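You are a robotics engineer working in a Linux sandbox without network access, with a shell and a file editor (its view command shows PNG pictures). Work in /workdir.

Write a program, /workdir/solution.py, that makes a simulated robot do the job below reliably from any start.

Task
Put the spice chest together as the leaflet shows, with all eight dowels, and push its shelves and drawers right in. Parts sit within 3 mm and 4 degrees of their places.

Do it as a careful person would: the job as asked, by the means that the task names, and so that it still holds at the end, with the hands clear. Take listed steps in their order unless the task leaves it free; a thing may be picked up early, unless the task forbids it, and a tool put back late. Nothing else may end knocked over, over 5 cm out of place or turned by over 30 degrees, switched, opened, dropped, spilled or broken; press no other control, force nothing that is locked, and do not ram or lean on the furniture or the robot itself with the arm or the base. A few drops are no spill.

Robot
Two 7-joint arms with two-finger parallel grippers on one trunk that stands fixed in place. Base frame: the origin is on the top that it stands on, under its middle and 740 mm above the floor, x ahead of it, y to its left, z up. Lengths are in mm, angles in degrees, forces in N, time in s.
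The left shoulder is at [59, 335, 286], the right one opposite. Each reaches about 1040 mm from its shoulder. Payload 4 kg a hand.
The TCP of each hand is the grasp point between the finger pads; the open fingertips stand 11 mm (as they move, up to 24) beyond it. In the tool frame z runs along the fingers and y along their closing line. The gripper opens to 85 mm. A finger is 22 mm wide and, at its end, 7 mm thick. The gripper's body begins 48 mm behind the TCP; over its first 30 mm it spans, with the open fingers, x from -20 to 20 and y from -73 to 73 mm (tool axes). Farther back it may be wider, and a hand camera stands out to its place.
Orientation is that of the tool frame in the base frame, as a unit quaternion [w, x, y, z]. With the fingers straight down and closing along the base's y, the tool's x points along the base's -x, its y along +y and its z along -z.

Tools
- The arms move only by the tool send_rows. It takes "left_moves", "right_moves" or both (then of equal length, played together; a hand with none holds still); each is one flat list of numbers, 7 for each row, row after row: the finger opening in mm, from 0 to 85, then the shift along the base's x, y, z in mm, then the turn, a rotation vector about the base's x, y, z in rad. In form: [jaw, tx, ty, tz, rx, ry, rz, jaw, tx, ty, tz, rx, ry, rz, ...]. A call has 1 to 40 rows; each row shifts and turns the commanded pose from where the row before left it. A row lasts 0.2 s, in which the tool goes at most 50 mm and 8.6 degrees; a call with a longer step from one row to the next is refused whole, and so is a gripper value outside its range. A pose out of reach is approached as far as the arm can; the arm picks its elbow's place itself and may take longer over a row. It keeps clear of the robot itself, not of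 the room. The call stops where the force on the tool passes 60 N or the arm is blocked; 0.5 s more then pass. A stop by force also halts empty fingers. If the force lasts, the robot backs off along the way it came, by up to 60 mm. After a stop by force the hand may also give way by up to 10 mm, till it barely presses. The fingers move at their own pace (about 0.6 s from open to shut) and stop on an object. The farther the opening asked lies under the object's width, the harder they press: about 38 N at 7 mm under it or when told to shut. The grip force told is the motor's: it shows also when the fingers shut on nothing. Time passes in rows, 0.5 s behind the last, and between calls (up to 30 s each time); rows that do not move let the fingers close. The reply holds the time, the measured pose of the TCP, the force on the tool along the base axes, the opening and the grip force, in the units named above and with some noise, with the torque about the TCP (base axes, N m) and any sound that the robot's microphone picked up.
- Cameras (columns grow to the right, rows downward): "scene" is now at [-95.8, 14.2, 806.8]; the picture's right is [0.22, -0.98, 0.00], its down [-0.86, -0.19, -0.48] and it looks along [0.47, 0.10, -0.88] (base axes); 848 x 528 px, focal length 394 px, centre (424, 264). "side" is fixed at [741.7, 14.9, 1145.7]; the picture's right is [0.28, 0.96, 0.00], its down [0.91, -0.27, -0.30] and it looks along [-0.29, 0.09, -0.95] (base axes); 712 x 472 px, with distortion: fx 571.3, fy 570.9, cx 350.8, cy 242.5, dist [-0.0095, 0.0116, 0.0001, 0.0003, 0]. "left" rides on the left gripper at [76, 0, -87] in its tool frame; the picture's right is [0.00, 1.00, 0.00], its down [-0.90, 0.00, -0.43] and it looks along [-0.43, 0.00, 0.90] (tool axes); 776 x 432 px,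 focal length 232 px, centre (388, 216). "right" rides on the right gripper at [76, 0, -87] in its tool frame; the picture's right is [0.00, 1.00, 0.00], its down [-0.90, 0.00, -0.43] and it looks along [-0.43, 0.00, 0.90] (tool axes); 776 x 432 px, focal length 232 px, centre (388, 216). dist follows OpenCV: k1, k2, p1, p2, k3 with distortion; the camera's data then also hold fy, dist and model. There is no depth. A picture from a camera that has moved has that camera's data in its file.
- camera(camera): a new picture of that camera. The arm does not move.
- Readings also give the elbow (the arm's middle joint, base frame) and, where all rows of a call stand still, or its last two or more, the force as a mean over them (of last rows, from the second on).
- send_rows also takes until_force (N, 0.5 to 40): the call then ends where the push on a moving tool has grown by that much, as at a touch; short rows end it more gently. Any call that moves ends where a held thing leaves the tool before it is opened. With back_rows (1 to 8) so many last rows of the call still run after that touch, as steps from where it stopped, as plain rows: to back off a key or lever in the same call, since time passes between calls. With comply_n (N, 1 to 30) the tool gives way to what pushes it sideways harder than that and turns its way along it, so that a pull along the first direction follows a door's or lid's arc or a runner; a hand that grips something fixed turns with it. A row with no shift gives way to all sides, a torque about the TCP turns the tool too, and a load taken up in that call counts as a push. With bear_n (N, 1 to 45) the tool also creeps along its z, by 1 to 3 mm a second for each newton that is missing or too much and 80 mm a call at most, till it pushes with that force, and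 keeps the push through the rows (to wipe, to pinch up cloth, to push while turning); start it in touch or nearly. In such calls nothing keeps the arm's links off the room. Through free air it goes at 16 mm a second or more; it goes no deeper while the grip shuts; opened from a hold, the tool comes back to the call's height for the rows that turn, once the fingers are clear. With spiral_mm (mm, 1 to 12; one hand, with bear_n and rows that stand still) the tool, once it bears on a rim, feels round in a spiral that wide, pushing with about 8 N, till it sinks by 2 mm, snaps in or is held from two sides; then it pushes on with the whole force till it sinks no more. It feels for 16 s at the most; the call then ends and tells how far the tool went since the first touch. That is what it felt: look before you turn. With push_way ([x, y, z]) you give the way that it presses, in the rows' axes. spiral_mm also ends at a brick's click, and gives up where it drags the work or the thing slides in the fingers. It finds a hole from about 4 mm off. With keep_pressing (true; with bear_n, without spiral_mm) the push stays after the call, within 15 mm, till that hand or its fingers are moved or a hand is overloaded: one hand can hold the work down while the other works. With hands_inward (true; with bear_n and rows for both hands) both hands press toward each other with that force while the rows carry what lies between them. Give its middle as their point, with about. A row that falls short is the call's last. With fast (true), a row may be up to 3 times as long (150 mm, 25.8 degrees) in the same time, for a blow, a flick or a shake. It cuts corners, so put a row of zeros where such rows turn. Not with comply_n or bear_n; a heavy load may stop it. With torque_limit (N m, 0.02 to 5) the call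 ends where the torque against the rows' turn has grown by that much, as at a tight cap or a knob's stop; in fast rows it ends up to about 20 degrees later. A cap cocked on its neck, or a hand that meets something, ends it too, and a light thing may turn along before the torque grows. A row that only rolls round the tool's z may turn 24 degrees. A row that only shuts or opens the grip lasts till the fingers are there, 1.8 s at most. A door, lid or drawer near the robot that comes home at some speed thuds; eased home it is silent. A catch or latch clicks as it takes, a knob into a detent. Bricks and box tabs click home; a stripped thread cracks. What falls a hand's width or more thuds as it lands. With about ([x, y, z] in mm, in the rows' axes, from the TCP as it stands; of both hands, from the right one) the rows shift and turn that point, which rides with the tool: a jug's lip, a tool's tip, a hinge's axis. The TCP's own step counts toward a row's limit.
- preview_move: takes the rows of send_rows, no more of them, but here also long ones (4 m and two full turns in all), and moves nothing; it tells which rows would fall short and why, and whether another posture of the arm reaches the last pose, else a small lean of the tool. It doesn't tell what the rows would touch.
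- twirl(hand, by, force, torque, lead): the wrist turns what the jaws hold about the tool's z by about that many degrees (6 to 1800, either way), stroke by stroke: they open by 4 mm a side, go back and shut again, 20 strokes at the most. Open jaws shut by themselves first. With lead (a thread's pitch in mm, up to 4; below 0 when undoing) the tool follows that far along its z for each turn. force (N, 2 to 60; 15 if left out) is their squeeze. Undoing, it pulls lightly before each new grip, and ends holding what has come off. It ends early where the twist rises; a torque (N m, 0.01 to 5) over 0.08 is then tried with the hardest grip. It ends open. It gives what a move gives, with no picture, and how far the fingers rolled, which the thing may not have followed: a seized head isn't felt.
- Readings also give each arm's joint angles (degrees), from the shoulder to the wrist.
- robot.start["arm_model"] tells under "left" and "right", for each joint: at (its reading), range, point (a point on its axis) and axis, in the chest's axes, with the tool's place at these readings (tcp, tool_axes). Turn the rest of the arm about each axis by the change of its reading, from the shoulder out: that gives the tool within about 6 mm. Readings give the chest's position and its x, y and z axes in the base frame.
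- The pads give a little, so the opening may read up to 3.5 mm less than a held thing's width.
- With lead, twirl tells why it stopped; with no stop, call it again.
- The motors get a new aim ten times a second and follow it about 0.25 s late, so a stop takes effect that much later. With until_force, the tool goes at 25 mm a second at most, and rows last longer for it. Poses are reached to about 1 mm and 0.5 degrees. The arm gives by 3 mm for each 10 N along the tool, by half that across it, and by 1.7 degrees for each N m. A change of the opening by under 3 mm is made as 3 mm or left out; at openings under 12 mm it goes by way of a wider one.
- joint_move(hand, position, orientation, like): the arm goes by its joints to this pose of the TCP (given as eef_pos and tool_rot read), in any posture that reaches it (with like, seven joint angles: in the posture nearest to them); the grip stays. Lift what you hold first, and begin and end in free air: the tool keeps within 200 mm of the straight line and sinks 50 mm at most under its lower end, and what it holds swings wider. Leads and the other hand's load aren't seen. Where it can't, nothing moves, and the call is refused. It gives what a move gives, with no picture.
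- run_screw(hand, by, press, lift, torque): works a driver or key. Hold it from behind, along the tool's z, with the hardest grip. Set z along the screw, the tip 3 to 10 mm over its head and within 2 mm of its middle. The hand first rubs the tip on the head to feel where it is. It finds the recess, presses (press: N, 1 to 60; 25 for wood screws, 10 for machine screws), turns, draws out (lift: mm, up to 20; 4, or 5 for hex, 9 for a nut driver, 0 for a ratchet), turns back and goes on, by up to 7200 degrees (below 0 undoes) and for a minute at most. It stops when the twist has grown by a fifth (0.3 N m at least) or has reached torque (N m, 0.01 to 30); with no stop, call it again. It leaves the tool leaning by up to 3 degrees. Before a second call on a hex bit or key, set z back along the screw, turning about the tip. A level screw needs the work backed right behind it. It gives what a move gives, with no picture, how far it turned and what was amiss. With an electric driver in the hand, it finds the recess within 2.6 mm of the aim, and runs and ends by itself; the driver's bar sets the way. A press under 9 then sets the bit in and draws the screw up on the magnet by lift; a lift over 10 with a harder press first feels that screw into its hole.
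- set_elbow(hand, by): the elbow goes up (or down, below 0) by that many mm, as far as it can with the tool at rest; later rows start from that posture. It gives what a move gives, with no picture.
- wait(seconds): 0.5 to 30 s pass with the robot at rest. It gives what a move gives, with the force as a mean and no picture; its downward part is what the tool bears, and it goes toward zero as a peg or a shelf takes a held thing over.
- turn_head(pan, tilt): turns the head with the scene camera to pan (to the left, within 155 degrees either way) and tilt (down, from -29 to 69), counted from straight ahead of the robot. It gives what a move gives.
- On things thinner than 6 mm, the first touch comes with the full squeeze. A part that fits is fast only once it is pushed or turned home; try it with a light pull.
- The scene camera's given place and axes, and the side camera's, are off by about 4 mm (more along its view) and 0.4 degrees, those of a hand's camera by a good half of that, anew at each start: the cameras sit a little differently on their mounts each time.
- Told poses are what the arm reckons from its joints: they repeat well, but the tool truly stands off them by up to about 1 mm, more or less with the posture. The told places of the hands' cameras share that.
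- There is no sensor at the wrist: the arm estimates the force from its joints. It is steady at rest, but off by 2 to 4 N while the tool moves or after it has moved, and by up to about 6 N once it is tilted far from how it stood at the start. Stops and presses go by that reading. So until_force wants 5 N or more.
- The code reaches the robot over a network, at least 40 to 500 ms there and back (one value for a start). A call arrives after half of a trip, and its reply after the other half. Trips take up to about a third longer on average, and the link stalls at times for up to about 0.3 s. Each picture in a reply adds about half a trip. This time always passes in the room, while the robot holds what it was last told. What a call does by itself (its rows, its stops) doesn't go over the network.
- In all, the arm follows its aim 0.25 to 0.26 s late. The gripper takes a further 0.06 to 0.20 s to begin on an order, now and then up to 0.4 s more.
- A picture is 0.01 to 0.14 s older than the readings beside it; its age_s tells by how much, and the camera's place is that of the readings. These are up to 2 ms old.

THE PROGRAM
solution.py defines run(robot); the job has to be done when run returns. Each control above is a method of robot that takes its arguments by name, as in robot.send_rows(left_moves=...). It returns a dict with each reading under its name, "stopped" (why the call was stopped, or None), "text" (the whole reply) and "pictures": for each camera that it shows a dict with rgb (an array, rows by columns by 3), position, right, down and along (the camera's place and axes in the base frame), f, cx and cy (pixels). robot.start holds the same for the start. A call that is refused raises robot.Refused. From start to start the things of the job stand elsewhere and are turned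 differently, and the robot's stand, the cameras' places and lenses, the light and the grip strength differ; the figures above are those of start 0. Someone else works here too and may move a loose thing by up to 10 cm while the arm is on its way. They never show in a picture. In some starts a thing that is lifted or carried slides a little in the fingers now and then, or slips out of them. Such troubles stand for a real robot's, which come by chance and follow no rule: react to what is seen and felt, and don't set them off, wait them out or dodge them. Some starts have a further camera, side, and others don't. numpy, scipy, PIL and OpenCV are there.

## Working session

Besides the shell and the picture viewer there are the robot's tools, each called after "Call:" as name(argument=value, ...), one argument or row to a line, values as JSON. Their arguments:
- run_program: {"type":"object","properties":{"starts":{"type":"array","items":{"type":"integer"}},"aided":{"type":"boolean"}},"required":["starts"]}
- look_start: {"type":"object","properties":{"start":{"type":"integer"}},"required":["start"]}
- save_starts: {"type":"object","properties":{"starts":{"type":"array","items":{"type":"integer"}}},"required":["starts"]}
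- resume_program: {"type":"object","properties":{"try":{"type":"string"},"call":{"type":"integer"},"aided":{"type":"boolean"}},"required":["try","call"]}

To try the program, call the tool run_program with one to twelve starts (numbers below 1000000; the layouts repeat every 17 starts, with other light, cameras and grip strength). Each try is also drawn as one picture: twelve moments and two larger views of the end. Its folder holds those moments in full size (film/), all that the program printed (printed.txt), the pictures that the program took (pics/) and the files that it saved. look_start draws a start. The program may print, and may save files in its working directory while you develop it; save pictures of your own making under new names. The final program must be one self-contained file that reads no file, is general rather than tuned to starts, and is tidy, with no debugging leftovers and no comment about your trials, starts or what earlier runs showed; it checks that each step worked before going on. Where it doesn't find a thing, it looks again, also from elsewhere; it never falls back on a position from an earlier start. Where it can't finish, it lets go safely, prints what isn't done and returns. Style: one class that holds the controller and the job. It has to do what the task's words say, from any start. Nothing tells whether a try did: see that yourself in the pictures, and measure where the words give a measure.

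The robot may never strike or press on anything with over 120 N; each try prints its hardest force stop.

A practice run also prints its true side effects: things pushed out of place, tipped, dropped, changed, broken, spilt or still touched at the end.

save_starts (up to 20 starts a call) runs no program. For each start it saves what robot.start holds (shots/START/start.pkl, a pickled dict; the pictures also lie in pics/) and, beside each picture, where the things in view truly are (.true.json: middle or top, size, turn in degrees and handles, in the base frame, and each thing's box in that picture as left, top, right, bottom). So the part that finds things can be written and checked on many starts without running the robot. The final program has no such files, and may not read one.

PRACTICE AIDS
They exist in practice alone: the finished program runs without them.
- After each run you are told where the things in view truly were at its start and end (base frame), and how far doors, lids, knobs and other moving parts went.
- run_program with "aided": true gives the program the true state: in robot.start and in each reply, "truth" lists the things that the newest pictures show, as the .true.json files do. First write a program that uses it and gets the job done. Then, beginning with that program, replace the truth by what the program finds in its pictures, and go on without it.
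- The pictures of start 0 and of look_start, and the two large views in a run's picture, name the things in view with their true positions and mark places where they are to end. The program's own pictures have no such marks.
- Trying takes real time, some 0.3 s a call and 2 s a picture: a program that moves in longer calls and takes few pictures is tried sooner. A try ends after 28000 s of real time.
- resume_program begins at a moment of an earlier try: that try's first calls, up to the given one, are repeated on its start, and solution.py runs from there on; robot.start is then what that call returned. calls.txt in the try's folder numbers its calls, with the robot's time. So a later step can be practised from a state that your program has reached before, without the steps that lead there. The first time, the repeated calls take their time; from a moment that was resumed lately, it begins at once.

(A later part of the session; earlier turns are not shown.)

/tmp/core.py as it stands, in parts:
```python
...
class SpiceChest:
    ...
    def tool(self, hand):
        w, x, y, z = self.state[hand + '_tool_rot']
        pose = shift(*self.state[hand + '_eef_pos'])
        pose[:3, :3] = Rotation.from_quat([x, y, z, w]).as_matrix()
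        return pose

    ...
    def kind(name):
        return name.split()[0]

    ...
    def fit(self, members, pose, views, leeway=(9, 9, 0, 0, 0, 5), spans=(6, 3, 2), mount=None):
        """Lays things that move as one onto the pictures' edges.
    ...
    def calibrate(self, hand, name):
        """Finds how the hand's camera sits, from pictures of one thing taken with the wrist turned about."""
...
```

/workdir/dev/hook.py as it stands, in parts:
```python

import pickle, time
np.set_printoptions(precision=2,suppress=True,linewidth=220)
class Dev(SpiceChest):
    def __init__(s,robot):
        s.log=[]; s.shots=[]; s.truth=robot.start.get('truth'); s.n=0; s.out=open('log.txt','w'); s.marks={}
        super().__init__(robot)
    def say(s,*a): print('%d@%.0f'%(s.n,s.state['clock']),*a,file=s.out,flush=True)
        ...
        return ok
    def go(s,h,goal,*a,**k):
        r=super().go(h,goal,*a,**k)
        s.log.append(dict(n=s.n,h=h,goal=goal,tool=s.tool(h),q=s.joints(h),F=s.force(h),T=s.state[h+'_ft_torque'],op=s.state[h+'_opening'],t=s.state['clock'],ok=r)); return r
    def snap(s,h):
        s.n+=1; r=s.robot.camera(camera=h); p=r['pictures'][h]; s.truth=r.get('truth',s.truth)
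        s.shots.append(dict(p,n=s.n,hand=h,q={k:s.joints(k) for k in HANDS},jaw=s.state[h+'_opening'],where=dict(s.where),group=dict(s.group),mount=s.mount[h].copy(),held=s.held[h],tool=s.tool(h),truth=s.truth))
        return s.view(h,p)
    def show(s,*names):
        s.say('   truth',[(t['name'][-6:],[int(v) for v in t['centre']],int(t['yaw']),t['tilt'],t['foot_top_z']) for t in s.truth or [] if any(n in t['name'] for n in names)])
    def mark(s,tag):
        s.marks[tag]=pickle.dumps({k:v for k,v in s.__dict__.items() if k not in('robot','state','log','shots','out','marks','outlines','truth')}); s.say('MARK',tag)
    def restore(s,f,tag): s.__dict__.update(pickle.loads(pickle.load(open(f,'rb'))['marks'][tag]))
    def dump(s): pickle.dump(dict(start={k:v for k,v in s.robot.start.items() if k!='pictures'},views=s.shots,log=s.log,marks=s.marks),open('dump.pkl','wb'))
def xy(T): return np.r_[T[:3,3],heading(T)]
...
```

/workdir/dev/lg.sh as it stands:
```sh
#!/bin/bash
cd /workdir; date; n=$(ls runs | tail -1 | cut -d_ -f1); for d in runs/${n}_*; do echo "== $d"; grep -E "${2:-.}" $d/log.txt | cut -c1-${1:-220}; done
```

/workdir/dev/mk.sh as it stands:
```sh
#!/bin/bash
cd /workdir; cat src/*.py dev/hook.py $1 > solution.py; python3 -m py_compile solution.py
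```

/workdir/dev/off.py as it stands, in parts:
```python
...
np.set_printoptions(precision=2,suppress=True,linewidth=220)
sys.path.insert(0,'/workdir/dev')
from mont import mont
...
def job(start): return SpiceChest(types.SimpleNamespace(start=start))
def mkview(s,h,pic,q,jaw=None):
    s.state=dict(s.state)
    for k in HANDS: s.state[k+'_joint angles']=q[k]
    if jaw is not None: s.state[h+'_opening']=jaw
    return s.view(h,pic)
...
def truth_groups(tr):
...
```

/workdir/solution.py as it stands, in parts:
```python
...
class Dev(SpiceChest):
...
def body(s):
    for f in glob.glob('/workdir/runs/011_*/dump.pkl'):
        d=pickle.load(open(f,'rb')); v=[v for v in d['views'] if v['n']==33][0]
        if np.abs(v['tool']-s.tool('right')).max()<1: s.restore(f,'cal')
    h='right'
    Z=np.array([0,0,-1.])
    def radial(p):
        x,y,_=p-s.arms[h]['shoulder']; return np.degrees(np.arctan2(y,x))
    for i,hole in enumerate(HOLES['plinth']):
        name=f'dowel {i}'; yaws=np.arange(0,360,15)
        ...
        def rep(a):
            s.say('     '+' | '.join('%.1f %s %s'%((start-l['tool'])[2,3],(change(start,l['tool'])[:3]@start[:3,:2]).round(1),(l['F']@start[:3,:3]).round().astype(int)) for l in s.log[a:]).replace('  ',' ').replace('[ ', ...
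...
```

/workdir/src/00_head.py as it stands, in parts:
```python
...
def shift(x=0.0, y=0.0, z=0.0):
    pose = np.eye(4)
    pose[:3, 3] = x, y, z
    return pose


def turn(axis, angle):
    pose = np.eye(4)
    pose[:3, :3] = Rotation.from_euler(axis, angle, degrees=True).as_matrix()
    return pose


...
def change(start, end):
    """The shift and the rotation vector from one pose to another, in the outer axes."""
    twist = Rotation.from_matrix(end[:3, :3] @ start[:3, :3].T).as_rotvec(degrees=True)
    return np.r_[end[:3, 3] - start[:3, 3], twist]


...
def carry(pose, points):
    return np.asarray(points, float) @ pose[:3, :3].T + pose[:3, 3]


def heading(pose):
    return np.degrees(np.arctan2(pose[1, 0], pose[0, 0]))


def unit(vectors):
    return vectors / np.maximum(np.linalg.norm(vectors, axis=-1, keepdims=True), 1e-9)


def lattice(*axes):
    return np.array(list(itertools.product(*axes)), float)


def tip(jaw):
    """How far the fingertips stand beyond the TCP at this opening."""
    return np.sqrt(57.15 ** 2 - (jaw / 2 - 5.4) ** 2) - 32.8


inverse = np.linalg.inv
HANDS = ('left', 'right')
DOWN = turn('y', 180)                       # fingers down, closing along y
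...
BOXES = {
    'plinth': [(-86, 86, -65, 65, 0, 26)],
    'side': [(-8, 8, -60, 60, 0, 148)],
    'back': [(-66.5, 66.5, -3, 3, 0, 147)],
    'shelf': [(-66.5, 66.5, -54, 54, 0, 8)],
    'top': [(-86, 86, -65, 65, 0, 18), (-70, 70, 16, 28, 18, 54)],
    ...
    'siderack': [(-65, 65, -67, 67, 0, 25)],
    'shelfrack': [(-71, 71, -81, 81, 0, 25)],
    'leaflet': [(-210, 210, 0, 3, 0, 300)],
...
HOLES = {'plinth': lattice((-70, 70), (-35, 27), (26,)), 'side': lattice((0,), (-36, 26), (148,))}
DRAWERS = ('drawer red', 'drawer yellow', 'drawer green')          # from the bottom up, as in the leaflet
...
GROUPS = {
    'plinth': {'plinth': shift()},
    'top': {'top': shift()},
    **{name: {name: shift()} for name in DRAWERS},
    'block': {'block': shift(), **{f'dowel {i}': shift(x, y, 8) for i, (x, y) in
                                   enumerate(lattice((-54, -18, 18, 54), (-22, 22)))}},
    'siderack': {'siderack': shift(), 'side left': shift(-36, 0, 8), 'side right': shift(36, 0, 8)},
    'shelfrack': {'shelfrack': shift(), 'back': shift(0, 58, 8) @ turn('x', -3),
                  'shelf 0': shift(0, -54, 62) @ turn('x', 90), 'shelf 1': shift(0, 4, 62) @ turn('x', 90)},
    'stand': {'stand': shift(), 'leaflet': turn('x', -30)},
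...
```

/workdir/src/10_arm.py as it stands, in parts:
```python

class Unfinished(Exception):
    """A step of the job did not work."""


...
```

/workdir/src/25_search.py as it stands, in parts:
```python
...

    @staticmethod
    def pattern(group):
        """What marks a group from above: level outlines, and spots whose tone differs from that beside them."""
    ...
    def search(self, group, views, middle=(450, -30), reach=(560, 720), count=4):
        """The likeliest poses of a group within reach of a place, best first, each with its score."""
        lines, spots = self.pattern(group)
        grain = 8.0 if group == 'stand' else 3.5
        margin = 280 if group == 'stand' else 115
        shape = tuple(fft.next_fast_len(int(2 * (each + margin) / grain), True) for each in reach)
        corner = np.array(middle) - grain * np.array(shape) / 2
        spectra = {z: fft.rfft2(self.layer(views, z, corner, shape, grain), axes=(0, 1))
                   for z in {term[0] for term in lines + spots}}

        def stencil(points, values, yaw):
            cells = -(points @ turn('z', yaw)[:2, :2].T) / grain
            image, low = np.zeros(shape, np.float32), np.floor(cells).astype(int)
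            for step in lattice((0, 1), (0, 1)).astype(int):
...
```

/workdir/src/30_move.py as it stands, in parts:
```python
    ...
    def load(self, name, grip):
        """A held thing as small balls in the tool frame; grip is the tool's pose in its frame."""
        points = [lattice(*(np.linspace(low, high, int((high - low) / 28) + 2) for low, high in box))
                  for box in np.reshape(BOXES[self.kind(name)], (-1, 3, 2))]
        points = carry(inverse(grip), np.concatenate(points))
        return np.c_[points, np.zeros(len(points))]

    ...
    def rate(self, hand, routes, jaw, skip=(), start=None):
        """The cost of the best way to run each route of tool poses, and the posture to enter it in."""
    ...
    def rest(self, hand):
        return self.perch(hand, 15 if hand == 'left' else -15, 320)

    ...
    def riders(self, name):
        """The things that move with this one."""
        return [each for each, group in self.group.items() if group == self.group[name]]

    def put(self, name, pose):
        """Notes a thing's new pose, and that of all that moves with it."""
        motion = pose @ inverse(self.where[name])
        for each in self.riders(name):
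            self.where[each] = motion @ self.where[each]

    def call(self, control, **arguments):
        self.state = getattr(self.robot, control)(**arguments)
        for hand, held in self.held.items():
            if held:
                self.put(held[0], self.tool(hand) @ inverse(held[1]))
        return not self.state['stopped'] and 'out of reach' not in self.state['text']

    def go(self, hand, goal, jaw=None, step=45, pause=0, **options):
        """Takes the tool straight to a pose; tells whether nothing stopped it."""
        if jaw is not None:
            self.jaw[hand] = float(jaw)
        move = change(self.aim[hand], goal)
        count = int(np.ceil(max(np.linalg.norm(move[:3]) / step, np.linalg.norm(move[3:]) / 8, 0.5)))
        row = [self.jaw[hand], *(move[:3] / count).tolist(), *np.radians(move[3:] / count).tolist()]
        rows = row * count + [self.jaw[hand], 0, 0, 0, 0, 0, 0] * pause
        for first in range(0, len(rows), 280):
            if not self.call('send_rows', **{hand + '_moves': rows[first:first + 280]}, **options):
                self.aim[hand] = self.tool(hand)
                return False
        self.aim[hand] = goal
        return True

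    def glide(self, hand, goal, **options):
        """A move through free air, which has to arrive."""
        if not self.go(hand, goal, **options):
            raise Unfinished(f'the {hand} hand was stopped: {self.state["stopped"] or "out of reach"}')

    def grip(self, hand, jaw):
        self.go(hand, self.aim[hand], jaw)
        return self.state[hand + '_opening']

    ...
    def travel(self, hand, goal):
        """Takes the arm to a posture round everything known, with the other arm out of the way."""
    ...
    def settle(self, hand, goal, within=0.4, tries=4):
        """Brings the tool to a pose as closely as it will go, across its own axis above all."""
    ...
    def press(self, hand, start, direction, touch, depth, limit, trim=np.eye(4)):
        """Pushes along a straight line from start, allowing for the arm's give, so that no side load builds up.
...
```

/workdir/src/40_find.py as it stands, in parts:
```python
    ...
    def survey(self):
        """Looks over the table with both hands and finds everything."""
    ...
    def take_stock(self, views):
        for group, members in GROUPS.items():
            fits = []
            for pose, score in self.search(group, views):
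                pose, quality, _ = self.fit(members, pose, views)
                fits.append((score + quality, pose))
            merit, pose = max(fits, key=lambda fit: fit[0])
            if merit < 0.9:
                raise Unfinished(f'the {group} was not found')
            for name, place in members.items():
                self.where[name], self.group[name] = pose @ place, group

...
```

```bash
cd /workdir && dev/lg.sh 520 | sed 's/^[0-9]*@//'
```

```text
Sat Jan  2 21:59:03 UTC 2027
== runs/012_start19
97 dowel 0 grip 7.9 [-0.05  0.31 14.21  1.  ] 34.6
100 plinth [0.12 0.04 0.19 0.01] 1.00 rel 96
110      5.7 [0.6 0. ] [-1 0 -2] | 5.7 [0.6 0. ] [0 -2 -7] | 5.8 [0.7 -0.1] [-1  1 -10] | 6.9 [0.5 -0.3] [-1  2 -14] | 7.7 [0.6 -0.2] [-1  0 -18] | 11.4 [0.4 -0.4] [-1  2 -17] | 14.4 [0.3 0.1] [0  0 -19] | 17.2 [0.4 -0. ] [0 -1 -19] | 17.2 [0.4 -0. ] [0 1 -2]
113    after grip 14.2 [(0, [20.0, 55.0])]
126      2.1 [0.2 -0.1] [1 -1 -3] | 2.3 [0.1 0.1] [1 -1 -9] | 2.3 [0.2 0. ] [1 -1 -12] | 2.4 [0.1 0.1] [1 -1 -17] | 2.9 [0.1 0.4] [1  0 -20] | 3.7 [0.2 0. ] [1  1 -24] | 4.5 [0.1 0.3] [1  0 -27] | 7.1 [-0. 0.] [1  1 -29] | 10.9 [0.4 -0.2] [0 -1 -28] | 13.1 [0.2 0.8] [1  0 -30] | 13.1 [0.2 0.8] [1 -2 -35] | 13.2 [0.2 0.6] [1  0 -39] | 13.2 [0. 0.7] [1 -2 -43] | 12.3 [-0.1 0.1] [0 -1 -3]
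126    top at 43.8
127    after press [(1, [10.0, 45.0])]
134 dowel 1 grip 7.9 [-0.24 -0.03 14.46  1.  ] 34.7
138 plinth [ 0.14  0.18  0.03 -0.07] 0.94 rel 86
158      6.6 [-0.3 0.2] [-1 2 1] | 6.7 [-0.3 -0. ] [0 0 -5] | 8.4 [0.1 -0.2] [0 1 -6] | 8.5 [0.2 -0.1] [0 -1 -11] | 9.9 [0.3 -0.3] [1  0 -13] | 11.3 [0.1 -0.1] [0  0 -16] | 13.4 [-0. -0.2] [0  1 -17] | 15.5 [-0. -0.3] [0  3 -17] | 15.1 [-1. -1.2] [1 -1 4]
162    after grip 12.5 [(1, [19.0, 54.0])]
176      2.7 [-0.4 -0.2] [0 -1 -2] | 2.8 [-0.3 -0.1] [1 -1 -7] | 2.9 [-0.5 0.2] [1  1 -12] | 3.1 [-0.4 0.3] [0 -1 -17] | 3.2 [-0.4 0.4] [0  0 -20] | 5.8 [-0.3 -0.6] [1  1 -21] | 8.0 [-0.4 0.5] [0  0 -22] | 12.0 [-0.3 -0.8] [0  0 -25] | 12.0 [-0.1 -0.4] [0 -3 -28] | 12.0 [-0.1 -0.2] [1 -2 -33] | 12.1 [-0.1 -0.3] [0 -2 -37] | 12.1 [-0.1 -0.4] [1 -2 -42] | 12.1 [-0.2 -0.4] [1 -1 -44] | 11.5 [-0.2 -0.3] [0 0 -2]
176    top at 43.9
178    after press [(1, [10.0, 45.0])]
186 dowel 2 grip 7.9 [ 0.15  0.22 14.25  1.  ] 34.6
189 plinth [ 0.13  0.16 -0.27 -0.03] 0.99 rel 171
198      5.8 [0.6 0.2] [-1 0 0] | 6.2 [0.3 0.2] [1 0 -8] | 8.3 [0.2 -0. ] [-1 1 -9] | 8.7 [0.3 0. ] [-1  1 -13] | 10.9 [-0.1 -0.2] [-2  0 -15] | 13.1 [0.1 -0. ] [-1 -2 -18] | 16.7 [0.4 -0.1] [-1 -1 -19] | 16.8 [0.4 -0.1] [-2 0 -1]
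202    after grip 13.7 [(0, [19.0, 54.0])]
212      2.4 [0.2 -0.3] [1 0 -4] | 2.6 [-0.1 -0.2] [0  0 -10] | 2.7 [-0.1 -0.2] [-1  0 -15] | 4.3 [-0.3 0.5] [0  0 -20] | 6.5 [0.2 1.1] [0  0 -21] | 9.8 [0.6 0.4] [-1  0 -22] | 11.9 [-0.2 0.2] [2 -1 -26] | 12.0 [-0.2 0.2] [2 -1 -32] | 12.0 [-0.2 0.3] [1 -2 -37] | 12.0 [-0.2 0.3] [1 -2 -44] | 11.4 [-0.4 0.5] [0 -1 -1]
212    top at 44.0
213    after press [(2, [10.0, 45.0])]
221 dowel 3 grip 7.9 [ 0.13 -0.08 14.15  1.  ] 34.8
226 plinth [0.34 0.19 0.19 0.09] 0.75 rel 88
238 86.2]
right_elbow: [271.0, -153.0, 604.0]
right joints allow a turn about the tool's z of: [320.0, -140.0]
the right tool went since the first touch: [3.7, 6.7, -1.8]
chest position: [0.1, -0.1, 285.8]
chest axes: [[1.0, 0.0, 0.0001], [0.0, 1.0, 0.0], [-0.0001, 0.0, 1.0]]
head pan, tilt: [8.9, 59.8]
239      9.5 [2.5 7.4] [3 -2 -5] | 9.5 [2.4 7.3] [3 -2 -5]
243    after grip 6.5 [(5, [21.0, 57.0])]
257      3.5 [-0.4 0.4] [-1 0 -2] | 4.5 [-0.  0.4] [-1 -2 -6] | 9.4 [0.3 -1.3] [0 1 -4] | 9.5 [0. -0.3] [0 -5 -11] | 9.5 [-0. -0.2] [1 -2 -15] | 10.0 [-0.1 -0.4] [0 -2 -20] | 10.9 [-0.5 -0.6] [0 -2 -25] | 11.5 [-0.6 -1. ] [-1 -5 -31] | 11.6 [-0.6 -1. ] [-1 -5 -36] | 12.0 [-0.8 -1.3] [-1 -5 -41] | 16.7 [-1.5 -2.9] [-2 -3 -31] | 20.1 [-2.1 -3. ] [-3 -6 -38] | 20.1 [-2.1 -3. ] [-4 -8 -46] | 19.6 [0.2 -0.9] [-2 -2 1]
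257    top at 38.9
258    after press [(1, [10.0, 45.0])]
258 MARK dowels
```

```bash
cd /workdir && cat dev/mont.py; ls runs/003_start1/pics | grep png | tr '\n' ' '; python3 - <<'E'
import sys,glob,cv2,numpy as np
fs=sorted(glob.glob('/workdir/runs/003_start1/pics/*.png'))
ims=[]
for f in fs:
    im=cv2.resize(cv2.imread(f),(310,173),interpolation=cv2.INTER_AREA); cv2.putText(im,f.split('/')[-1][:-4],(3,14),0,.45,(0,0,255),1); ims.append(im)
while len(ims)%5: ims.append(ims[0]*0)
cv2.imwrite('/tmp/m.png',np.vstack([np.hstack(ims[i:i+5]) for i in range(0,len(ims),5)]))
E
```

```text
import sys,cv2,numpy as np
def mont(files,out,cols,w=None):
    ims=[cv2.imread(f) if isinstance(f,str) else f for f in files]
    ims=[i for i in ims if i is not None]
    if w: ims=[cv2.resize(i,(w,int(i.shape[0]*w/i.shape[1])),interpolation=cv2.INTER_AREA if w<i.shape[1] else cv2.INTER_CUBIC) for i in ims]
    H=max(i.shape[0] for i in ims);W=max(i.shape[1] for i in ims)
    rows=(len(ims)+cols-1)//cols
    M=np.zeros((rows*H,cols*W,3),np.uint8)
    for k,i in enumerate(ims):
        M[k//cols*H:k//cols*H+i.shape[0],k%cols*W:k%cols*W+i.shape[1]]=i
    cv2.imwrite(out,M)
if __name__=='__main__':
    mont(sys.argv[4:],sys.argv[1],int(sys.argv[2]),int(sys.argv[3]) or None)
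000_left.png 000_right.png 000_scene.png 000_side.png 004_left.png 009_left.png 014_left.png 019_left.png 024_left.png 029_left.png 035_right.png 040_right.png 044_right.png 049_right.png 054_right.png 058_right.png 063_right.png 067_right.png 069_right.png 071_right.png 073_right.png 076_right.png 078_right.png 
```

View /tmp/m.png

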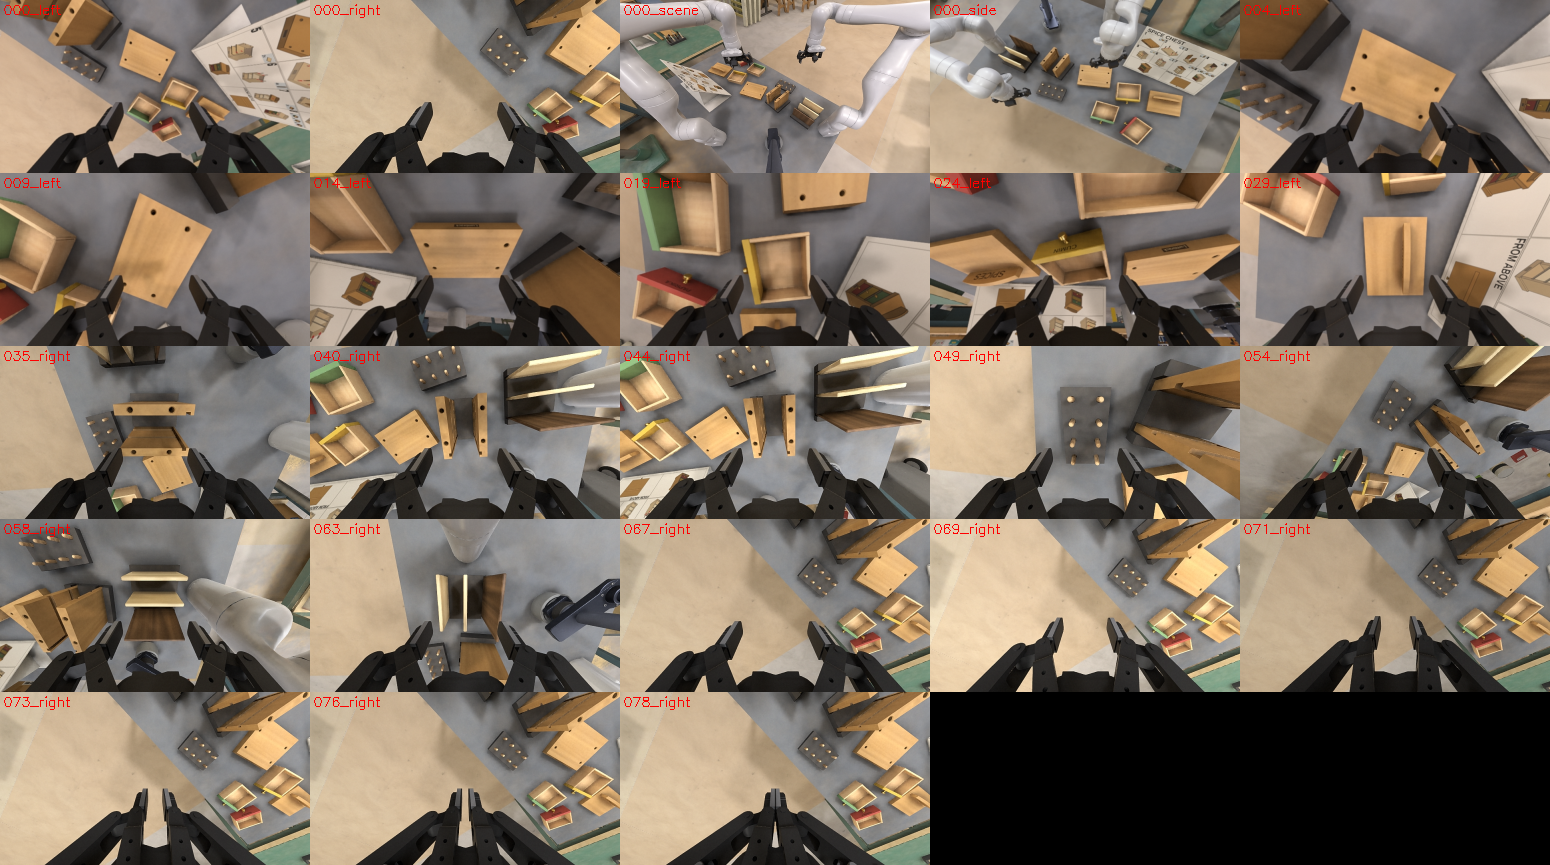

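```bash
cd /workdir && python3 - <<'E'
import cv2,numpy as np
def c(n,x0,y0,x1,y1,z): 
    im=cv2.imread(f'/workdir/runs/003_start1/pics/{n}.png')[y0:y1,x0:x1]; return cv2.resize(im,None,fx=z,fy=z,interpolation=cv2.INTER_CUBIC)
a=c('035_right',270,120,500,290,3); b=c('040_right',300,110,470,280,3); d=c('019_left',290,130,480,340,3); e=c('024_left',240,120,470,330,3)
r1=np.hstack([a,b]); r2=np.hstack([d,e]); W=max(r1.shape[1],r2.shape[1])
pad=lambda r:np.pad(r,((0,0),(0,W-r.shape[1]),(0,0)))
cv2.imwrite('/tmp/m.png',np.vstack([pad(r1),pad(r2)]))
E
```

```text
(no output)
```

View /tmp/m.png

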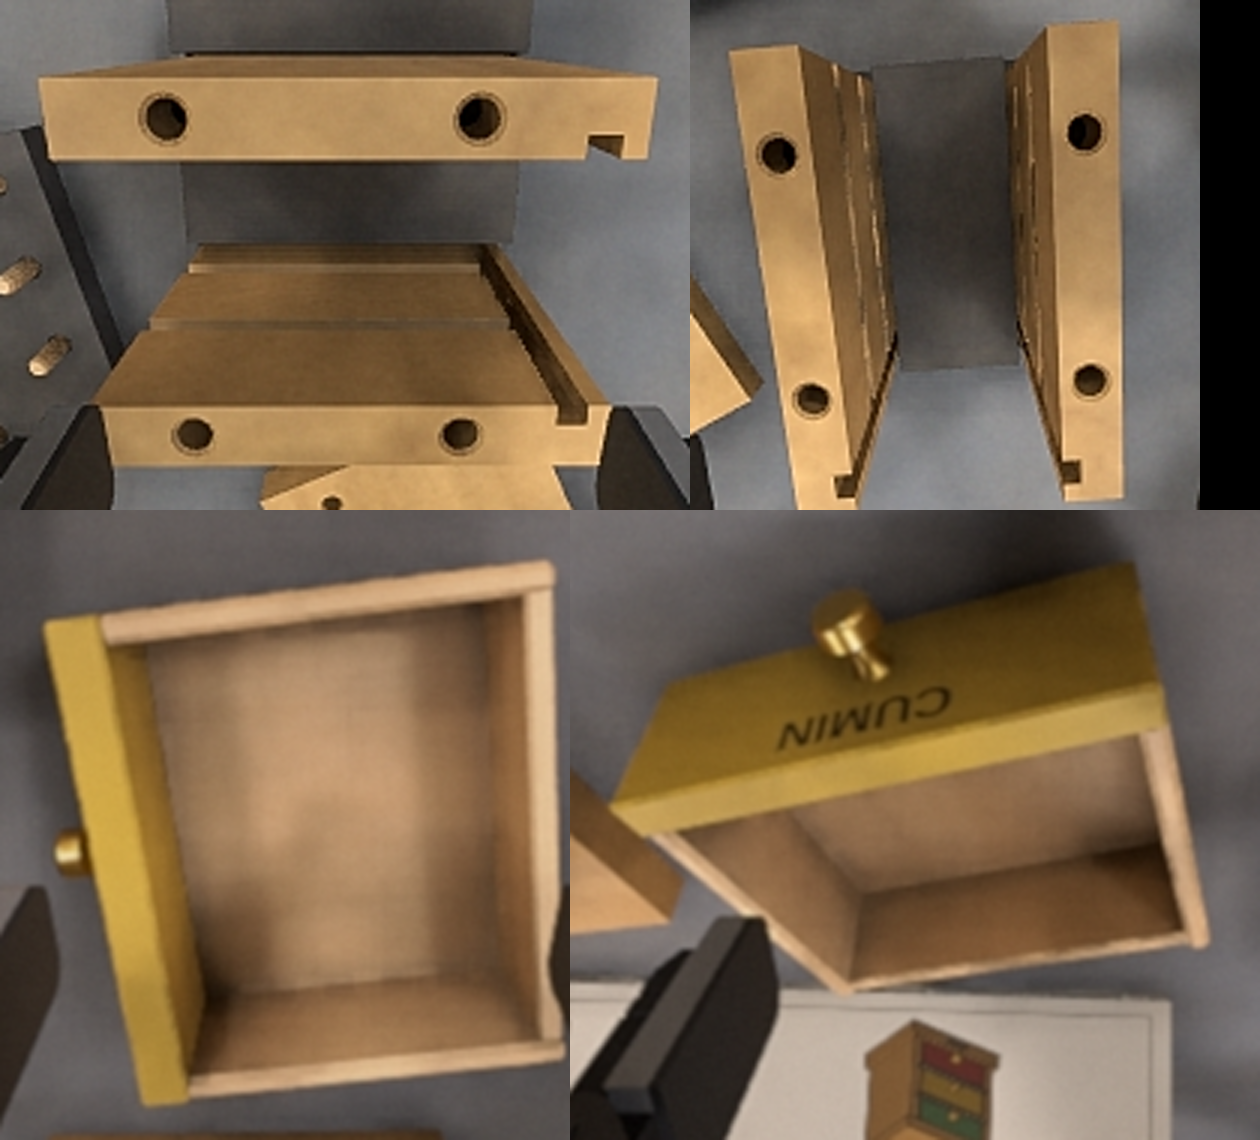

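```bash
cd /workdir && python3 - <<'E'
p='src/00_head.py'; t=open(p).read()
t=t.replace("""'shelf 0': shift(0, -54, 62) @ turn('x', 90), 'shelf 1': shift(0, 4, 62) @ turn('x', 90)},""","""'shelf 0': shift(0, -62, 62) @ turn('x', -90), 'shelf 1': shift(0, -4, 62) @ turn('x', -90)},""")
t=t.replace("""

class Unfinished""","""
# Each part's place in the chest, whose frame is the plinth's.
PLACES = {
    'side left': shift(-70, 1, 26), 'side right': shift(70, 1, 26), 'back': shift(0, 52.3, 26),
    'shelf 0': shift(0, -5, 70), 'shelf 1': shift(0, -5, 122), 'top': shift(0, 0, 174),
    **{name: shift(0, -5, 26 + 52 * level) for level, name in enumerate(DRAWERS)},
}
# How each kind of part is handled: the poses in which it looks the same, the tool's poses on it, the width that
# the fingers close on, their opening before that, and how far it is lifted to be free.
BOTH_WAYS = (shift(), turn('z', 180))
HANDLING = {
    'dowel': dict(alike=[turn('z', yaw) for yaw in range(0, 360, 15)], grips=[shift(z=38.3) @ DOWN],
                  width=8, jaw=22, lift=40),
    'side': dict(alike=[shift()], width=16, jaw=34, lift=35,
                 grips=[shift(0, -5, 140) @ turn('x', tilt) @ turn('z', 90) @ way @ DOWN
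                        for tilt in (0, 20, -20) for way in BOTH_WAYS]),
    'back': dict(alike=BOTH_WAYS, width=6, jaw=26, lift=35,
                 grips=[shift(z=140) @ turn('y', tilt) @ DOWN for tilt in (0, 20, -20)]),
    'shelf': dict(alike=[shift(), shift(z=8) @ turn('y', 180)], width=8, jaw=26, lift=35,
                  grips=[shift(0, -48, 4) @ turn('x', 90) @ turn('y', tilt) @ DOWN for tilt in (0, 18, -18, 35, -35)]),
    'top': dict(alike=[shift()], width=12, jaw=32, lift=30,
                grips=[shift(0, 22, 45 + abs(tilt) / 10) @ turn('y', tilt) @ way @ DOWN
                       for tilt in (0, 20, -20, 40, -40) for way in BOTH_WAYS]),
    'drawer': dict(alike=[shift()], width=6, jaw=26, lift=30,
                   grips=[shift(x, -22, 16) @ turn('x', tilt) @ turn('z', 90) @ way @ DOWN @ shift(z=-22)
                          for tilt in (25, 45, 0) for x in (-57.5, 57.5) for way in BOTH_WAYS]),
}


class Unfinished""")
open(p,'w').write(t)
p='src/30_move.py'; t=open(p).read()
a=t.index("    def go(self"); b=t.index("    def glide(self")
t=t[:a]+'''    def go(self, hand, *goals, jaw=None, step=45, pause=0, **options):
        """Takes the tool straight from pose to pose; tells whether nothing stopped it."""
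        if jaw is not None:
            self.jaw[hand] = float(jaw)
        rows = []
        for start, goal in itertools.pairwise((self.aim[hand], *goals)):
            move = change(start, goal)
            count = int(np.ceil(max(np.linalg.norm(move[:3]) / step, np.linalg.norm(move[3:]) / 8, 0.5)))
            rows += [self.jaw[hand], *(move[:3] / count).tolist(), *np.radians(move[3:] / count).tolist()] * count
        rows += [self.jaw[hand], 0, 0, 0, 0, 0, 0] * pause
        for first in range(0, len(rows), 280):
            if not self.call('send_rows', **{hand + '_moves': rows[first:first + 280]}, **options):
                self.aim[hand] = self.tool(hand)
                return False
        self.aim[hand] = goals[-1]
        return True

'''+t[b:]
t=t.replace("def glide(self, hand, goal, **options):","def glide(self, hand, *goals, **options):").replace("if not self.go(hand, goal, **options):","if not self.go(hand, *goals, **options):").replace("self.go(hand, self.aim[hand], jaw)","self.go(hand, self.aim[hand], jaw=jaw)")
open(p,'w').write(t)
p='dev/hook.py'; t=open(p).read()
t=t.replace("""    def go(s,h,goal,*a,**k):
        r=super().go(h,goal,*a,**k)""","""    def rep(s,a,start):
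        s.say('     '+' | '.join('%.1f %s %s'%((inverse(start)@l['tool'])[2,3],(change(start,l['tool'])[:3]@start[:3,:2]).round(1),(l['F']@start[:3,:3]).round().astype(int)) for l in s.log[a:]).replace('  ',' ').replace('[ ','['))
    def auto(s):
        here=np.r_[s.tool('left')[:3,3],s.tool('right')[:3,3]]
        for f in sorted(glob.glob('/workdir/runs/*/dump.pkl'),reverse=True):
            m=pickle.load(open(f,'rb'))
            for tag,at in m.get('at',{}).items():
                if np.abs(at-here).max()<.6:
                    s.__dict__.update(pickle.loads(m['marks'][tag])); s.say('restored',f,tag); return tag
    def go(s,h,*goals,**k):
        r=super().go(h,*goals,**k); goal=goals[-1]""")
t=t.replace("import pickle, time","import pickle, time, glob").replace("s.marks={}","s.marks={}; s.at={}").replace("'marks','outlines'","'marks','at','outlines'").replace("; s.say('MARK',tag)","; s.at[tag]=np.r_[s.tool('left')[:3,3],s.tool('right')[:3,3]]; s.say('MARK',tag)").replace("marks=s.marks)","marks=s.marks,at=s.at)")
open(p,'w').write(t)
E
cat > src/50_handle.py <<'E'

    # ------------------------------------------------------------------ taking and holding

    def sight(self, hand, name, view=None):
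        """Finds a standing thing, and all that moves with it, in a picture from here."""
        view = view or self.snap(hand)
        pose, quality, count = self.fit(self.members(name), self.where[name], [view], self.slack(name, 5, 1.5, 0, 3))
        self.put(name, pose)
        return quality

    def slack(self, name, level, height, tilt, yaw):
        """A fit's leeway in a thing's own axes, from that along and about the level and the upright ones."""
        up = self.where[name][2, :3] ** 2 > 0.5
        return np.r_[np.where(up, height, level), np.where(up, yaw, tilt)]

    def approach(self, grasp):
        return [grasp @ shift(-40, 0, -65), grasp @ shift(z=-38), grasp]

    def choose(self, name, path, hands=HANDS):
        """The hand, the grip and the first posture that best take a part from where it is along a path."""
        handling = HANDLING[self.kind(name)]
        grips = [alike @ grip for grip in handling['grips'] for alike in handling['alike']]
        options = []
        for hand in hands:
            grasps = [self.where[name] @ grip for grip in grips]
            pick, postures = self.rate(hand, [[*self.approach(grasp), shift(z=handling['lift']) @ grasp]
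                                              for grasp in grasps], handling['jaw'], [name])
            place, _ = self.rate(hand, [[pose @ grip for pose in path] for grip in grips], handling['width'] + 10,
                                 [name], self.rest(hand))
            place = np.repeat(place.reshape(-1, len(handling['alike'])).min(1), len(handling['alike']))
            slant = np.array([1 - np.abs(grip[:3, 2]).max() for grip in grips])
            options += zip(pick + place + 30 * slant, itertools.repeat(hand), grips, postures)
        return min(options, key=lambda option: option[0])

    def take(self, name, path):
        """Picks a part up so that it can follow the path; returns the hand."""
        handling = HANDLING[self.kind(name)]
        cost, hand, grip, posture = self.choose(name, path)
        if not np.isfinite(cost):
            raise Unfinished(f'neither hand can take the {name} to its place')
        self.travel(hand, posture)
        view = self.snap(hand)
        quality = self.sight(hand, name, view)
        pose, own, count = self.fit({name: shift()}, self.where[name], [view], self.slack(name, 1, 0.5, 1, 1), (3, 2))
        self.say('take', name, hand, 'cost %.1f q %.2f own %.2f %d' % (cost, quality, own, count), change(self.where[name], pose))
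        self.where[name] = pose
        _, before, grasp = self.approach(pose @ grip)
        self.glide(hand, before, jaw=handling['jaw'])
        self.settle(hand, grasp, 0.6, 2)
        opening = self.grip(hand, 0)
        if abs(opening - handling['width']) > 2:
            raise Unfinished(f'the {name} is not between the fingers')
        off = inverse(grasp) @ self.tool(hand)
        self.group[name] = name
        self.held[hand] = name, grip @ shift(off[0, 3], 0, off[2, 3])
        self.glide(hand, shift(z=handling['lift']) @ self.aim[hand], step=15)
        return hand

    def check_grip(self, hand, view):
        """Measures how the held part sits in the fingers."""
        name, grip = self.held[hand]
        members = {each: inverse(grip) @ place for each, place in self.members(name).items()}
        pose, quality, count = self.fit(members, self.tool(hand), [view], (2, 0.4, 2, 0.6, 2, 0.6), (5, 3, 2))
        self.say('   grip q %.2f %d' % (quality, count), change(shift(), inverse(self.tool(hand)) @ pose))
        self.held[hand] = name, grip @ inverse(pose) @ self.tool(hand)
        self.put(name, pose @ inverse(grip))
        return quality

    def bring(self, hand, path):
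        """Carries the held part to the start of a path, in whichever of its like poses suits the arm."""
        name, grip = self.held[hand]
        handling = HANDLING[self.kind(name)]
        grips = [alike @ grip for alike in handling['alike']]
        cost, postures = self.rate(hand, [[pose @ each for pose in path] for each in grips], handling['width'] + 10,
                                   self.riders(name))
        if not np.isfinite(cost).any():
            raise Unfinished(f'the {hand} hand cannot bring the {name} to its place')
        self.held[hand] = name, grips[cost.argmin()]
        self.travel(hand, postures[cost.argmin()])

    def release(self, hand, group, back=45):
        """Lets go of the held part, which from now on moves with that group."""
        name, _ = self.held[hand]
        self.held[hand] = None
        self.group[name] = group
        self.grip(hand, HANDLING[self.kind(name)]['width'] + 12)
        self.glide(hand, self.aim[hand] @ shift(z=-back), step=25)
E
cat > /tmp/b.py <<'E'
def body(s):
    s.restore('/workdir/runs/012_start19/dump.pkl','dowels'); Z=np.array([0,0,-1.])
    s.where['shelf 0']=s.where['shelfrack']@GROUPS['shelfrack']['shelf 0']; s.where['shelf 1']=s.where['shelfrack']@GROUPS['shelfrack']['shelf 1']
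    s.glide('right',shift(z=80)@s.aim['right']); s.say('plinth',s.sight('right','plinth'),xy(s.where['plinth']))
    s.say('cal',s.calibrate('left','plinth'),s.mount['left'],xy(s.where['plinth'])); s.mark('cal2')
    for name in ('side left','side right'):
        seat=lambda z,x=0:s.where['plinth']@shift(x,0,z)@PLACES[name]
        path=[seat(45),seat(24),seat(5)]
        for d in [n for n in s.riders('plinth') if 'dowel' in n and np.linalg.norm((s.where[n]-seat(0))[:2,3])<50]: del s.where[d],s.group[d]
        h=s.take(name,path); s.bring(h,path)
        for z in (24,24):
            v=s.snap(h); was=s.where['plinth']; s.check_grip(h,v); s.say('plinth %.2f'%s.sight(h,'plinth',v),change(was,s.where['plinth']))
            start=seat(z)@s.held[h][1]; trim=s.settle(h,start); s.say('miss',change(start,s.tool(h)))
        s.snap(h); s.show('side','plinth')
        a=len(s.log); gone=s.press(h,start,Z,4,60,30,trim); s.rep(a,start); v=s.snap(h); s.show('side','plinth'); s.say(s.state[h+'_opening'])
        s.check_grip(h,v); s.say(change(seat(0),s.where[name]))
        s.mark(name)
        s.release(h,'plinth'); s.grip(h,0); v=s.snap(h); s.show('side','plinth')
        pose,q,n=s.fit({name:shift()},s.where[name],[v],(2,2,5,1,1,1)); s.say('side',q,n,change(seat(0),pose))
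        start=shift(*carry(pose,(0,-5,148+3+tip(0))))@turn('z',heading(s.aim[h])+180)@DOWN; trim=s.settle(h,start,1,2)
        a=len(s.log); gone=s.press(h,start,Z,2,30,52,trim); s.rep(a,start); s.say('top at',start[2,3]-gone-tip(0))
        s.glide(h,start@shift(-40,0,-40)); s.snap(h); s.show('side','plinth'); s.where[name]=seat(0); s.mark(name+' in')
E
dev/mk.sh /tmp/b.py; tail -2 runs/012_start19/calls.txt
```

```text
186 257.8 s send_rows
187 257.9 s camera
```

Call:
resume_program(
  try="012_start19",
  call=187,
  aided=true,
)

```text
start 19: the program ran to its end; ended at 290 s after 15 calls; force stops 0; side effects: none; picture: runs/013_start19/film.png
truly, at the start (base frame, mm): chest plinth middle [426.0, 67.0, 13.0], turned -129.0 degrees; chest side middle [148.0, 29.0, 82.0], turned 46.0 degrees; chest side middle [199.0, 81.0, 82.0], turned -134.0 degrees; chest back middle [99.0, -102.0, 82.0], turned 26.0 degrees; chest shelf middle [151.0, -210.0, 62.0], turned 26.0 degrees; chest shelf middle [126.0, -158.0, 62.0], turned 26.0 degrees; fluted dowel middle [428.0, -159.0, 26.0], turned 47.0 degrees; fluted dowel middle [453.0, -133.0, 26.0], turned 47.0 degrees; fluted dowel middle [477.0, -106.0, 26.0], turned 47.0 degrees; fluted dowel middle [502.0, -80.0, 26.0], turned 47.0 degrees; fluted dowel middle [396.0, -129.0, 26.0], turned 47.0 degrees; fluted dowel middle [420.0, -103.0, 26.0], turned 47.0 degrees; fluted dowel middle [445.0, -76.0, 26.0], turned 47.0 degrees; fluted dowel middle [469.0, -50.0, 26.0], turned 47.0 degrees; chest top middle [699.0, 469.0, 27.0], turned -121.0 degrees; spice drawer middle [781.0, 291.0, 21.0], turned 123.0 degrees
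truly, at the end (base frame, mm): chest plinth middle [431.0, 75.0, 13.0], turned -128.0 degrees; chest side middle [148.0, 29.0, 82.0], turned 46.0 degrees; chest side middle [199.0, 81.0, 82.0], turned -134.0 degrees; chest back middle [99.0, -102.0, 82.0], turned 26.0 degrees; chest shelf middle [151.0, -210.0, 62.0], turned 26.0 degrees; chest shelf middle [126.0, -158.0, 62.0], turned 26.0 degrees; fluted dowel middle [427.0, -161.0, 26.0], turned 48.0 degrees; fluted dowel middle [451.0, -134.0, 26.0], turned 48.0 degrees; fluted dowel middle [409.0, 3.0, 28.0], turned 5.0 degrees; fluted dowel middle [496.0, 113.0, 28.0], turned 31.0 degrees; fluted dowel middle [395.0, -131.0, 26.0], turned 48.0 degrees; fluted dowel middle [419.0, -105.0, 26.0], turned 48.0 degrees; fluted dowel middle [360.0, 41.0, 28.0], turned 121.0 degrees; fluted dowel middle [447.0, 151.0, 28.0], turned 64.0 degrees; chest top middle [699.0, 469.0, 27.0], turned -121.0 degrees; spice drawer middle [781.0, 291.0, 21.0], turned 123.0 degrees
FAILED NameError("name 'PLACES' is not defined")
```

```bash
cd /workdir && dev/lg.sh 720 | sed 's/^[0-9]*@//'
```

```text
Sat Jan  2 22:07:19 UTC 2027
== runs/013_start19
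259 plinth 0.35056976256892086 [ 426.86   67.79   -0.12 -128.2 ]
290 cal 0.3569358765921258 [ 2.1   1.36  0.36 -0.03  0.06  0.03] [ 426.52   67.45   -0.33 -128.17]
290 MARK cal2
290 Traceback (most recent call last):
  File "solution.py", line 945, in run
    try: body(s)
         ~~~~^^^
  File "solution.py", line 956, in body
    path=[seat(45),seat(24),seat(5)]
          ~~~~^^^^
  File "solution.py", line 955, in <lambda>
    seat=lambda z,x=0:s.where['plinth']@shift(x,0,z)@PLACES[name]
                                                     ^^^^^^
NameError: name 'PLACES' is not defined
```

```bash
cd /workdir && grep -n "PLACES\|^class Unf\|shelf 0" src/00_head.py; sed -n '/^FIXED/,/^class Spice/p' src/00_head.py | cat -A | head -8 | cut -c1-80
```

```text
105:                  'shelf 0': shift(0, -62, 62) @ turn('x', -90), 'shelf 1': shift(0, -4, 62) @ turn('x', -90)},
FIXED = {'foot': shift(), 'pole': shift(-10, 0, 100) @ turn('y', -12)}$
```

```bash
cd /workdir && cat >> src/00_head.py <<'E'

# Each part's place in the chest, whose frame is the plinth's.
PLACES = {
    'side left': shift(-70, 1, 26), 'side right': shift(70, 1, 26), 'back': shift(0, 52.3, 26),
    'shelf 0': shift(0, -5, 70), 'shelf 1': shift(0, -5, 122), 'top': shift(0, 0, 174),
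    **{name: shift(0, -5, 26 + 52 * level) for level, name in enumerate(DRAWERS)},
}
# How each kind of part is handled: the poses in which it looks the same, the tool's poses on it, the width that
# the fingers close on, their opening before that, and how far it is lifted to be free.
BOTH_WAYS = (shift(), turn('z', 180))
HANDLING = {
    'dowel': dict(alike=[turn('z', yaw) for yaw in range(0, 360, 15)], grips=[shift(z=38.3) @ DOWN],
                  width=8, jaw=22, lift=40),
    'side': dict(alike=[shift()], width=16, jaw=34, lift=35,
                 grips=[shift(0, -5, 140) @ turn('x', tilt) @ turn('z', 90) @ way @ DOWN
                        for tilt in (0, 20, -20) for way in BOTH_WAYS]),
    'back': dict(alike=BOTH_WAYS, width=6, jaw=26, lift=35,
                 grips=[shift(z=140) @ turn('y', tilt) @ DOWN for tilt in (0, 20, -20)]),
    'shelf': dict(alike=[shift(), shift(z=8) @ turn('y', 180)], width=8, jaw=26, lift=35,
                  grips=[shift(0, -48, 4) @ turn('x', 90) @ turn('y', tilt) @ DOWN for tilt in (0, 18, -18, 35, -35)]),
    'top': dict(alike=[shift()], width=12, jaw=32, lift=30,
                grips=[shift(0, 22, 45 + abs(tilt) / 10) @ turn('y', tilt) @ way @ DOWN
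                       for tilt in (0, 20, -20, 40, -40) for way in BOTH_WAYS]),
    'drawer': dict(alike=[shift()], width=6, jaw=26, lift=30,
                   grips=[shift(x, -22, 16) @ turn('x', tilt) @ turn('z', 90) @ way @ DOWN @ shift(z=-22)
                          for tilt in (25, 45, 0) for x in (-57.5, 57.5) for way in BOTH_WAYS]),
}
E
python3 - <<'E'
p='src/25_search.py'; t=open(p).read()
a=t.index("    @staticmethod\n    def pattern"); b=t.index("        shape = tuple(fft")
t=t[:a]+'''    def pattern(self, members):
        """What marks things from above: level outlines, and spots whose tone differs from that beside them."""
        lines, spots = {}, {}

        def line(start, end):
            along = end - start
            points = np.linspace(start, end, int(np.linalg.norm(along) / 3) + 3)[1:-1]
            normal = np.full(len(points), np.degrees(np.arctan2(along[0], -along[1])))
            lines.setdefault(2 * round(points[:, 2].mean() / 2), []).append(np.c_[points[:, :2], normal])

        def spot(inner, outer, tone):
            spots.setdefault((2 * round(inner[:, 2].mean() / 2), tone), []).append((inner[:, :2], outer[:, :2]))

        def around(points, radius):
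            return (points[:, None] + radius * lattice((-1, 1), (-1, 1), (0,))).reshape(-1, 3)

        kinds = {self.kind(name) for name in members}
        hidden = {'siderack', 'shelfrack'} | (kinds - {'top'} if 'top' in kinds else {'shelf'} if 'plinth' in kinds else set())
        for name, place in members.items():
            kind = self.kind(name)
            box = np.reshape((-61, 61, -54, 54, 0, 42) if kind == 'drawer' else BOXES[kind][0], (3, 2))
            up = np.abs(place[2, :3]).argmax()
            i, j = (up + 1) % 3, (up + 2) % 3
            corners = np.full((5, 3), float(box[up, int(place[2, up] > 0)]))
            corners[:, i], corners[:, j] = box[i, [0, 1, 1, 0, 0]], box[j, [0, 0, 1, 1, 0]]
            corners = carry(place, corners)
            across = np.arange(-54, 55, 6)
            if kind in hidden:
                continue
            if kind == 'dowel' and up == 2:
                head = corners[:4].mean(0, keepdims=True) - (0, 0, 5)
                spot(head, around(head, 11), (0.45, 0.25, 0))
                continue
            if kind == 'stand':
                ends = np.arange(-200, 201, 10)
                line(*carry(place, [(-200, 0, 3), (200, 0, 3)]))
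                spot(carry(place, lattice(ends, (20,), (10,))), carry(place, lattice(ends, (-20,), (10,))), (0.4, 0, 0))
                continue
            if kind == 'leaflet':
                for ends in ([(-200, 0, 300), (200, 0, 300)], [(-210, 0, 140), (-210, 0, 160)], [(210, 0, 140), (210, 0, 160)]):
                    line(*carry(place, ends))
                continue
            for start, end in itertools.pairwise(corners):
                line(start, end)
            sizes = np.diff(box)[[i, j], 0]
            if kind == 'drawer':
                warm, green = {'red': (0.3, -0.25), 'yellow': (0.35, 0.2), 'green': (-0.35, 0.2)}[name.split()[1]]
                for tone in ((0, warm, 0), (0, 0, green)):
                    spot(carry(place, lattice(across, (-48,), (42,))), carry(place, lattice(across, (-10, 10, 30), (42,))), tone)
            elif kind == 'shelf' and up != 2 or kind == 'dowel' or (sizes.min() > 100 and 'side' not in kinds - {kind}):
                rim = np.concatenate([np.linspace(start, end, 9)[1:-1] for start, end in itertools.pairwise(corners)])
                out = np.repeat(unit(corners[1:] + corners[:-1] - 2 * corners[:4].mean(0)), 7, 0)
                spot(rim - out * min(sizes.min() / 2, 10), rim + out * 9, (0.45, 0, 0) if kind == 'shelf' else (0, 0.5, 0))
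            if kind == 'top':
                for y in (16, 28):
                    line(*carry(place, [(-54, y, 50), (54, y, 50)]))
            if kind in HOLES and up == 2 and not kinds & {'dowel', 'back'} and (kind == 'side' or len(members) == 1):
                holes = carry(place, HOLES[kind])
                beside = carry(place, np.r_[HOLES[kind] + (0, 11, 0), HOLES[kind] - (0, 11, 0)])
                spot(holes, beside, (-0.5 if kind == 'side' else -0.3, 0, 0))
        return ([(z, np.concatenate(each)) for z, each in lines.items()],
                [(z, *map(np.concatenate, zip(*each)), tone) for (z, tone), each in spots.items()])

    def search(self, members, views, middle=(450, -30), reach=(560, 720), count=4):
        """The likeliest poses, within reach of a place, of things that stand together; each with its score."""
        lines, spots = self.pattern(members)
        grain, margin = (8.0, 280) if 'stand' in members else (3.5, 115)
'''+t[b:]
open(p,'w').write(t)
p='src/40_find.py'; t=open(p).read()
t=t.replace("self.search(group, views)","self.search(members, views)")
open(p,'w').write(t)
E
cat > /tmp/t.py <<'E'
import sys; sys.path.insert(0,'/workdir/dev')
from off import *
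from multiprocessing import Pool
def load(f):
    d=pickle.load(open(f,'rb')); s=job(d['start']); V=[mkview(s,v['hand'],v,v['q']) for v in d['views'][:9]]
    return s,V,d['start'].get('truth')
def one(f):
    s,V,tr=load(f); out=f.split('/')[-2]; TG=truth_groups(tr)
    for g,m in GROUPS.items():
        fits=[]
        for pose,score in s.search(m,V):
            pose,q,_=s.fit(m,pose,V); fits.append((score+q,score,pose))
        fits.sort(key=lambda x:-x[0]); P=fits[0][2]
        for n,pl in m.items(): s.where[n]=P@pl; s.group[n]=g
        e=change(TG[g],P) if g in TG else None
        out+=' | %s %.2f/%.2f'%(g[-6:],fits[0][0],fits[1][0])+('' if e is None or (np.abs(e[:2]).max()<5 and abs(e[5])<3) else ' ERR%s'%e[[0,1,5]].round())
    pickle.dump(dict(start=s.state,where=s.where,group=s.group),open('/tmp/lay_%s.pkl'%f.split('/')[-2][4:],'wb'))
    return out
fs=sorted(glob.glob('/workdir/runs/010_*/survey.pkl')+glob.glob('/workdir/runs/011_*/dump.pkl'))
with Pool(2) as p:
    for o in p.imap(one,fs): print(o)
E
OMP_NUM_THREADS=1 python3 /tmp/t.py
```

```text
010_start17 | plinth 1.69/0.90 | top 1.47/0.99 | er red 1.46/0.99 ERR[ -16.   -1. -180.] | yellow 1.64/1.14 |  green 1.59/1.01 | block 1.32/1.04 | derack 1.54/0.91 | lfrack 1.56/1.12 | stand 1.22/0.80
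010_start18 | plinth 1.58/0.89 | top 1.33/0.84 | er red 1.21/0.94 ERR[  12.    8. -179.] | yellow 1.53/1.06 |  green 1.53/1.03 | block 1.16/0.80 | derack 1.57/1.07 | lfrack 1.51/1.04 | stand 1.22/0.86
010_start24 | plinth 1.59/0.90 | top 1.43/1.08 | er red 1.41/1.08 ERR[-16.   8. 180.] | yellow 1.58/1.02 |  green 1.52/1.09 | block 1.37/0.94 | derack 1.41/0.83 | lfrack 1.48/1.01 | stand 1.34/1.10
010_start28 | plinth 1.76/0.97 | top 1.57/1.02 | er red 1.50/0.96 ERR[-16.  -3. 180.] | yellow 1.77/1.17 |  green 1.73/1.12 | block 1.33/0.75 | derack 1.52/0.98 | lfrack 1.58/1.13 | stand 1.43/1.10
011_start19 | plinth 1.73/0.94 | top 1.58/1.02 | er red 1.51/1.04 ERR[-13.  -8. 180.] | yellow 1.55/1.07 |  green 1.53/1.03 | block 1.28/0.89 | derack 1.54/1.02 | lfrack 1.44/1.00 | stand 1.03/0.69
011_start20 | plinth 1.45/0.89 | top 1.49/0.92 | er red 1.23/0.90 ERR[-26.  -3. 179.] | yellow 1.46/1.11 |  green 1.41/1.04 | block 1.27/0.88 | derack 1.52/1.07 | lfrack 1.50/1.09 | stand 1.08/0.86
011_start21 | plinth 1.66/0.89 | top 1.63/1.07 ERR[5. 0. 0.] | er red 1.57/1.10 ERR[  -4.   15. -180.] | yellow 1.63/1.16 |  green 1.53/1.09 | block 1.48/0.97 | derack 1.77/1.19 | lfrack 1.63/1.08 | stand 1.41/1.01
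```

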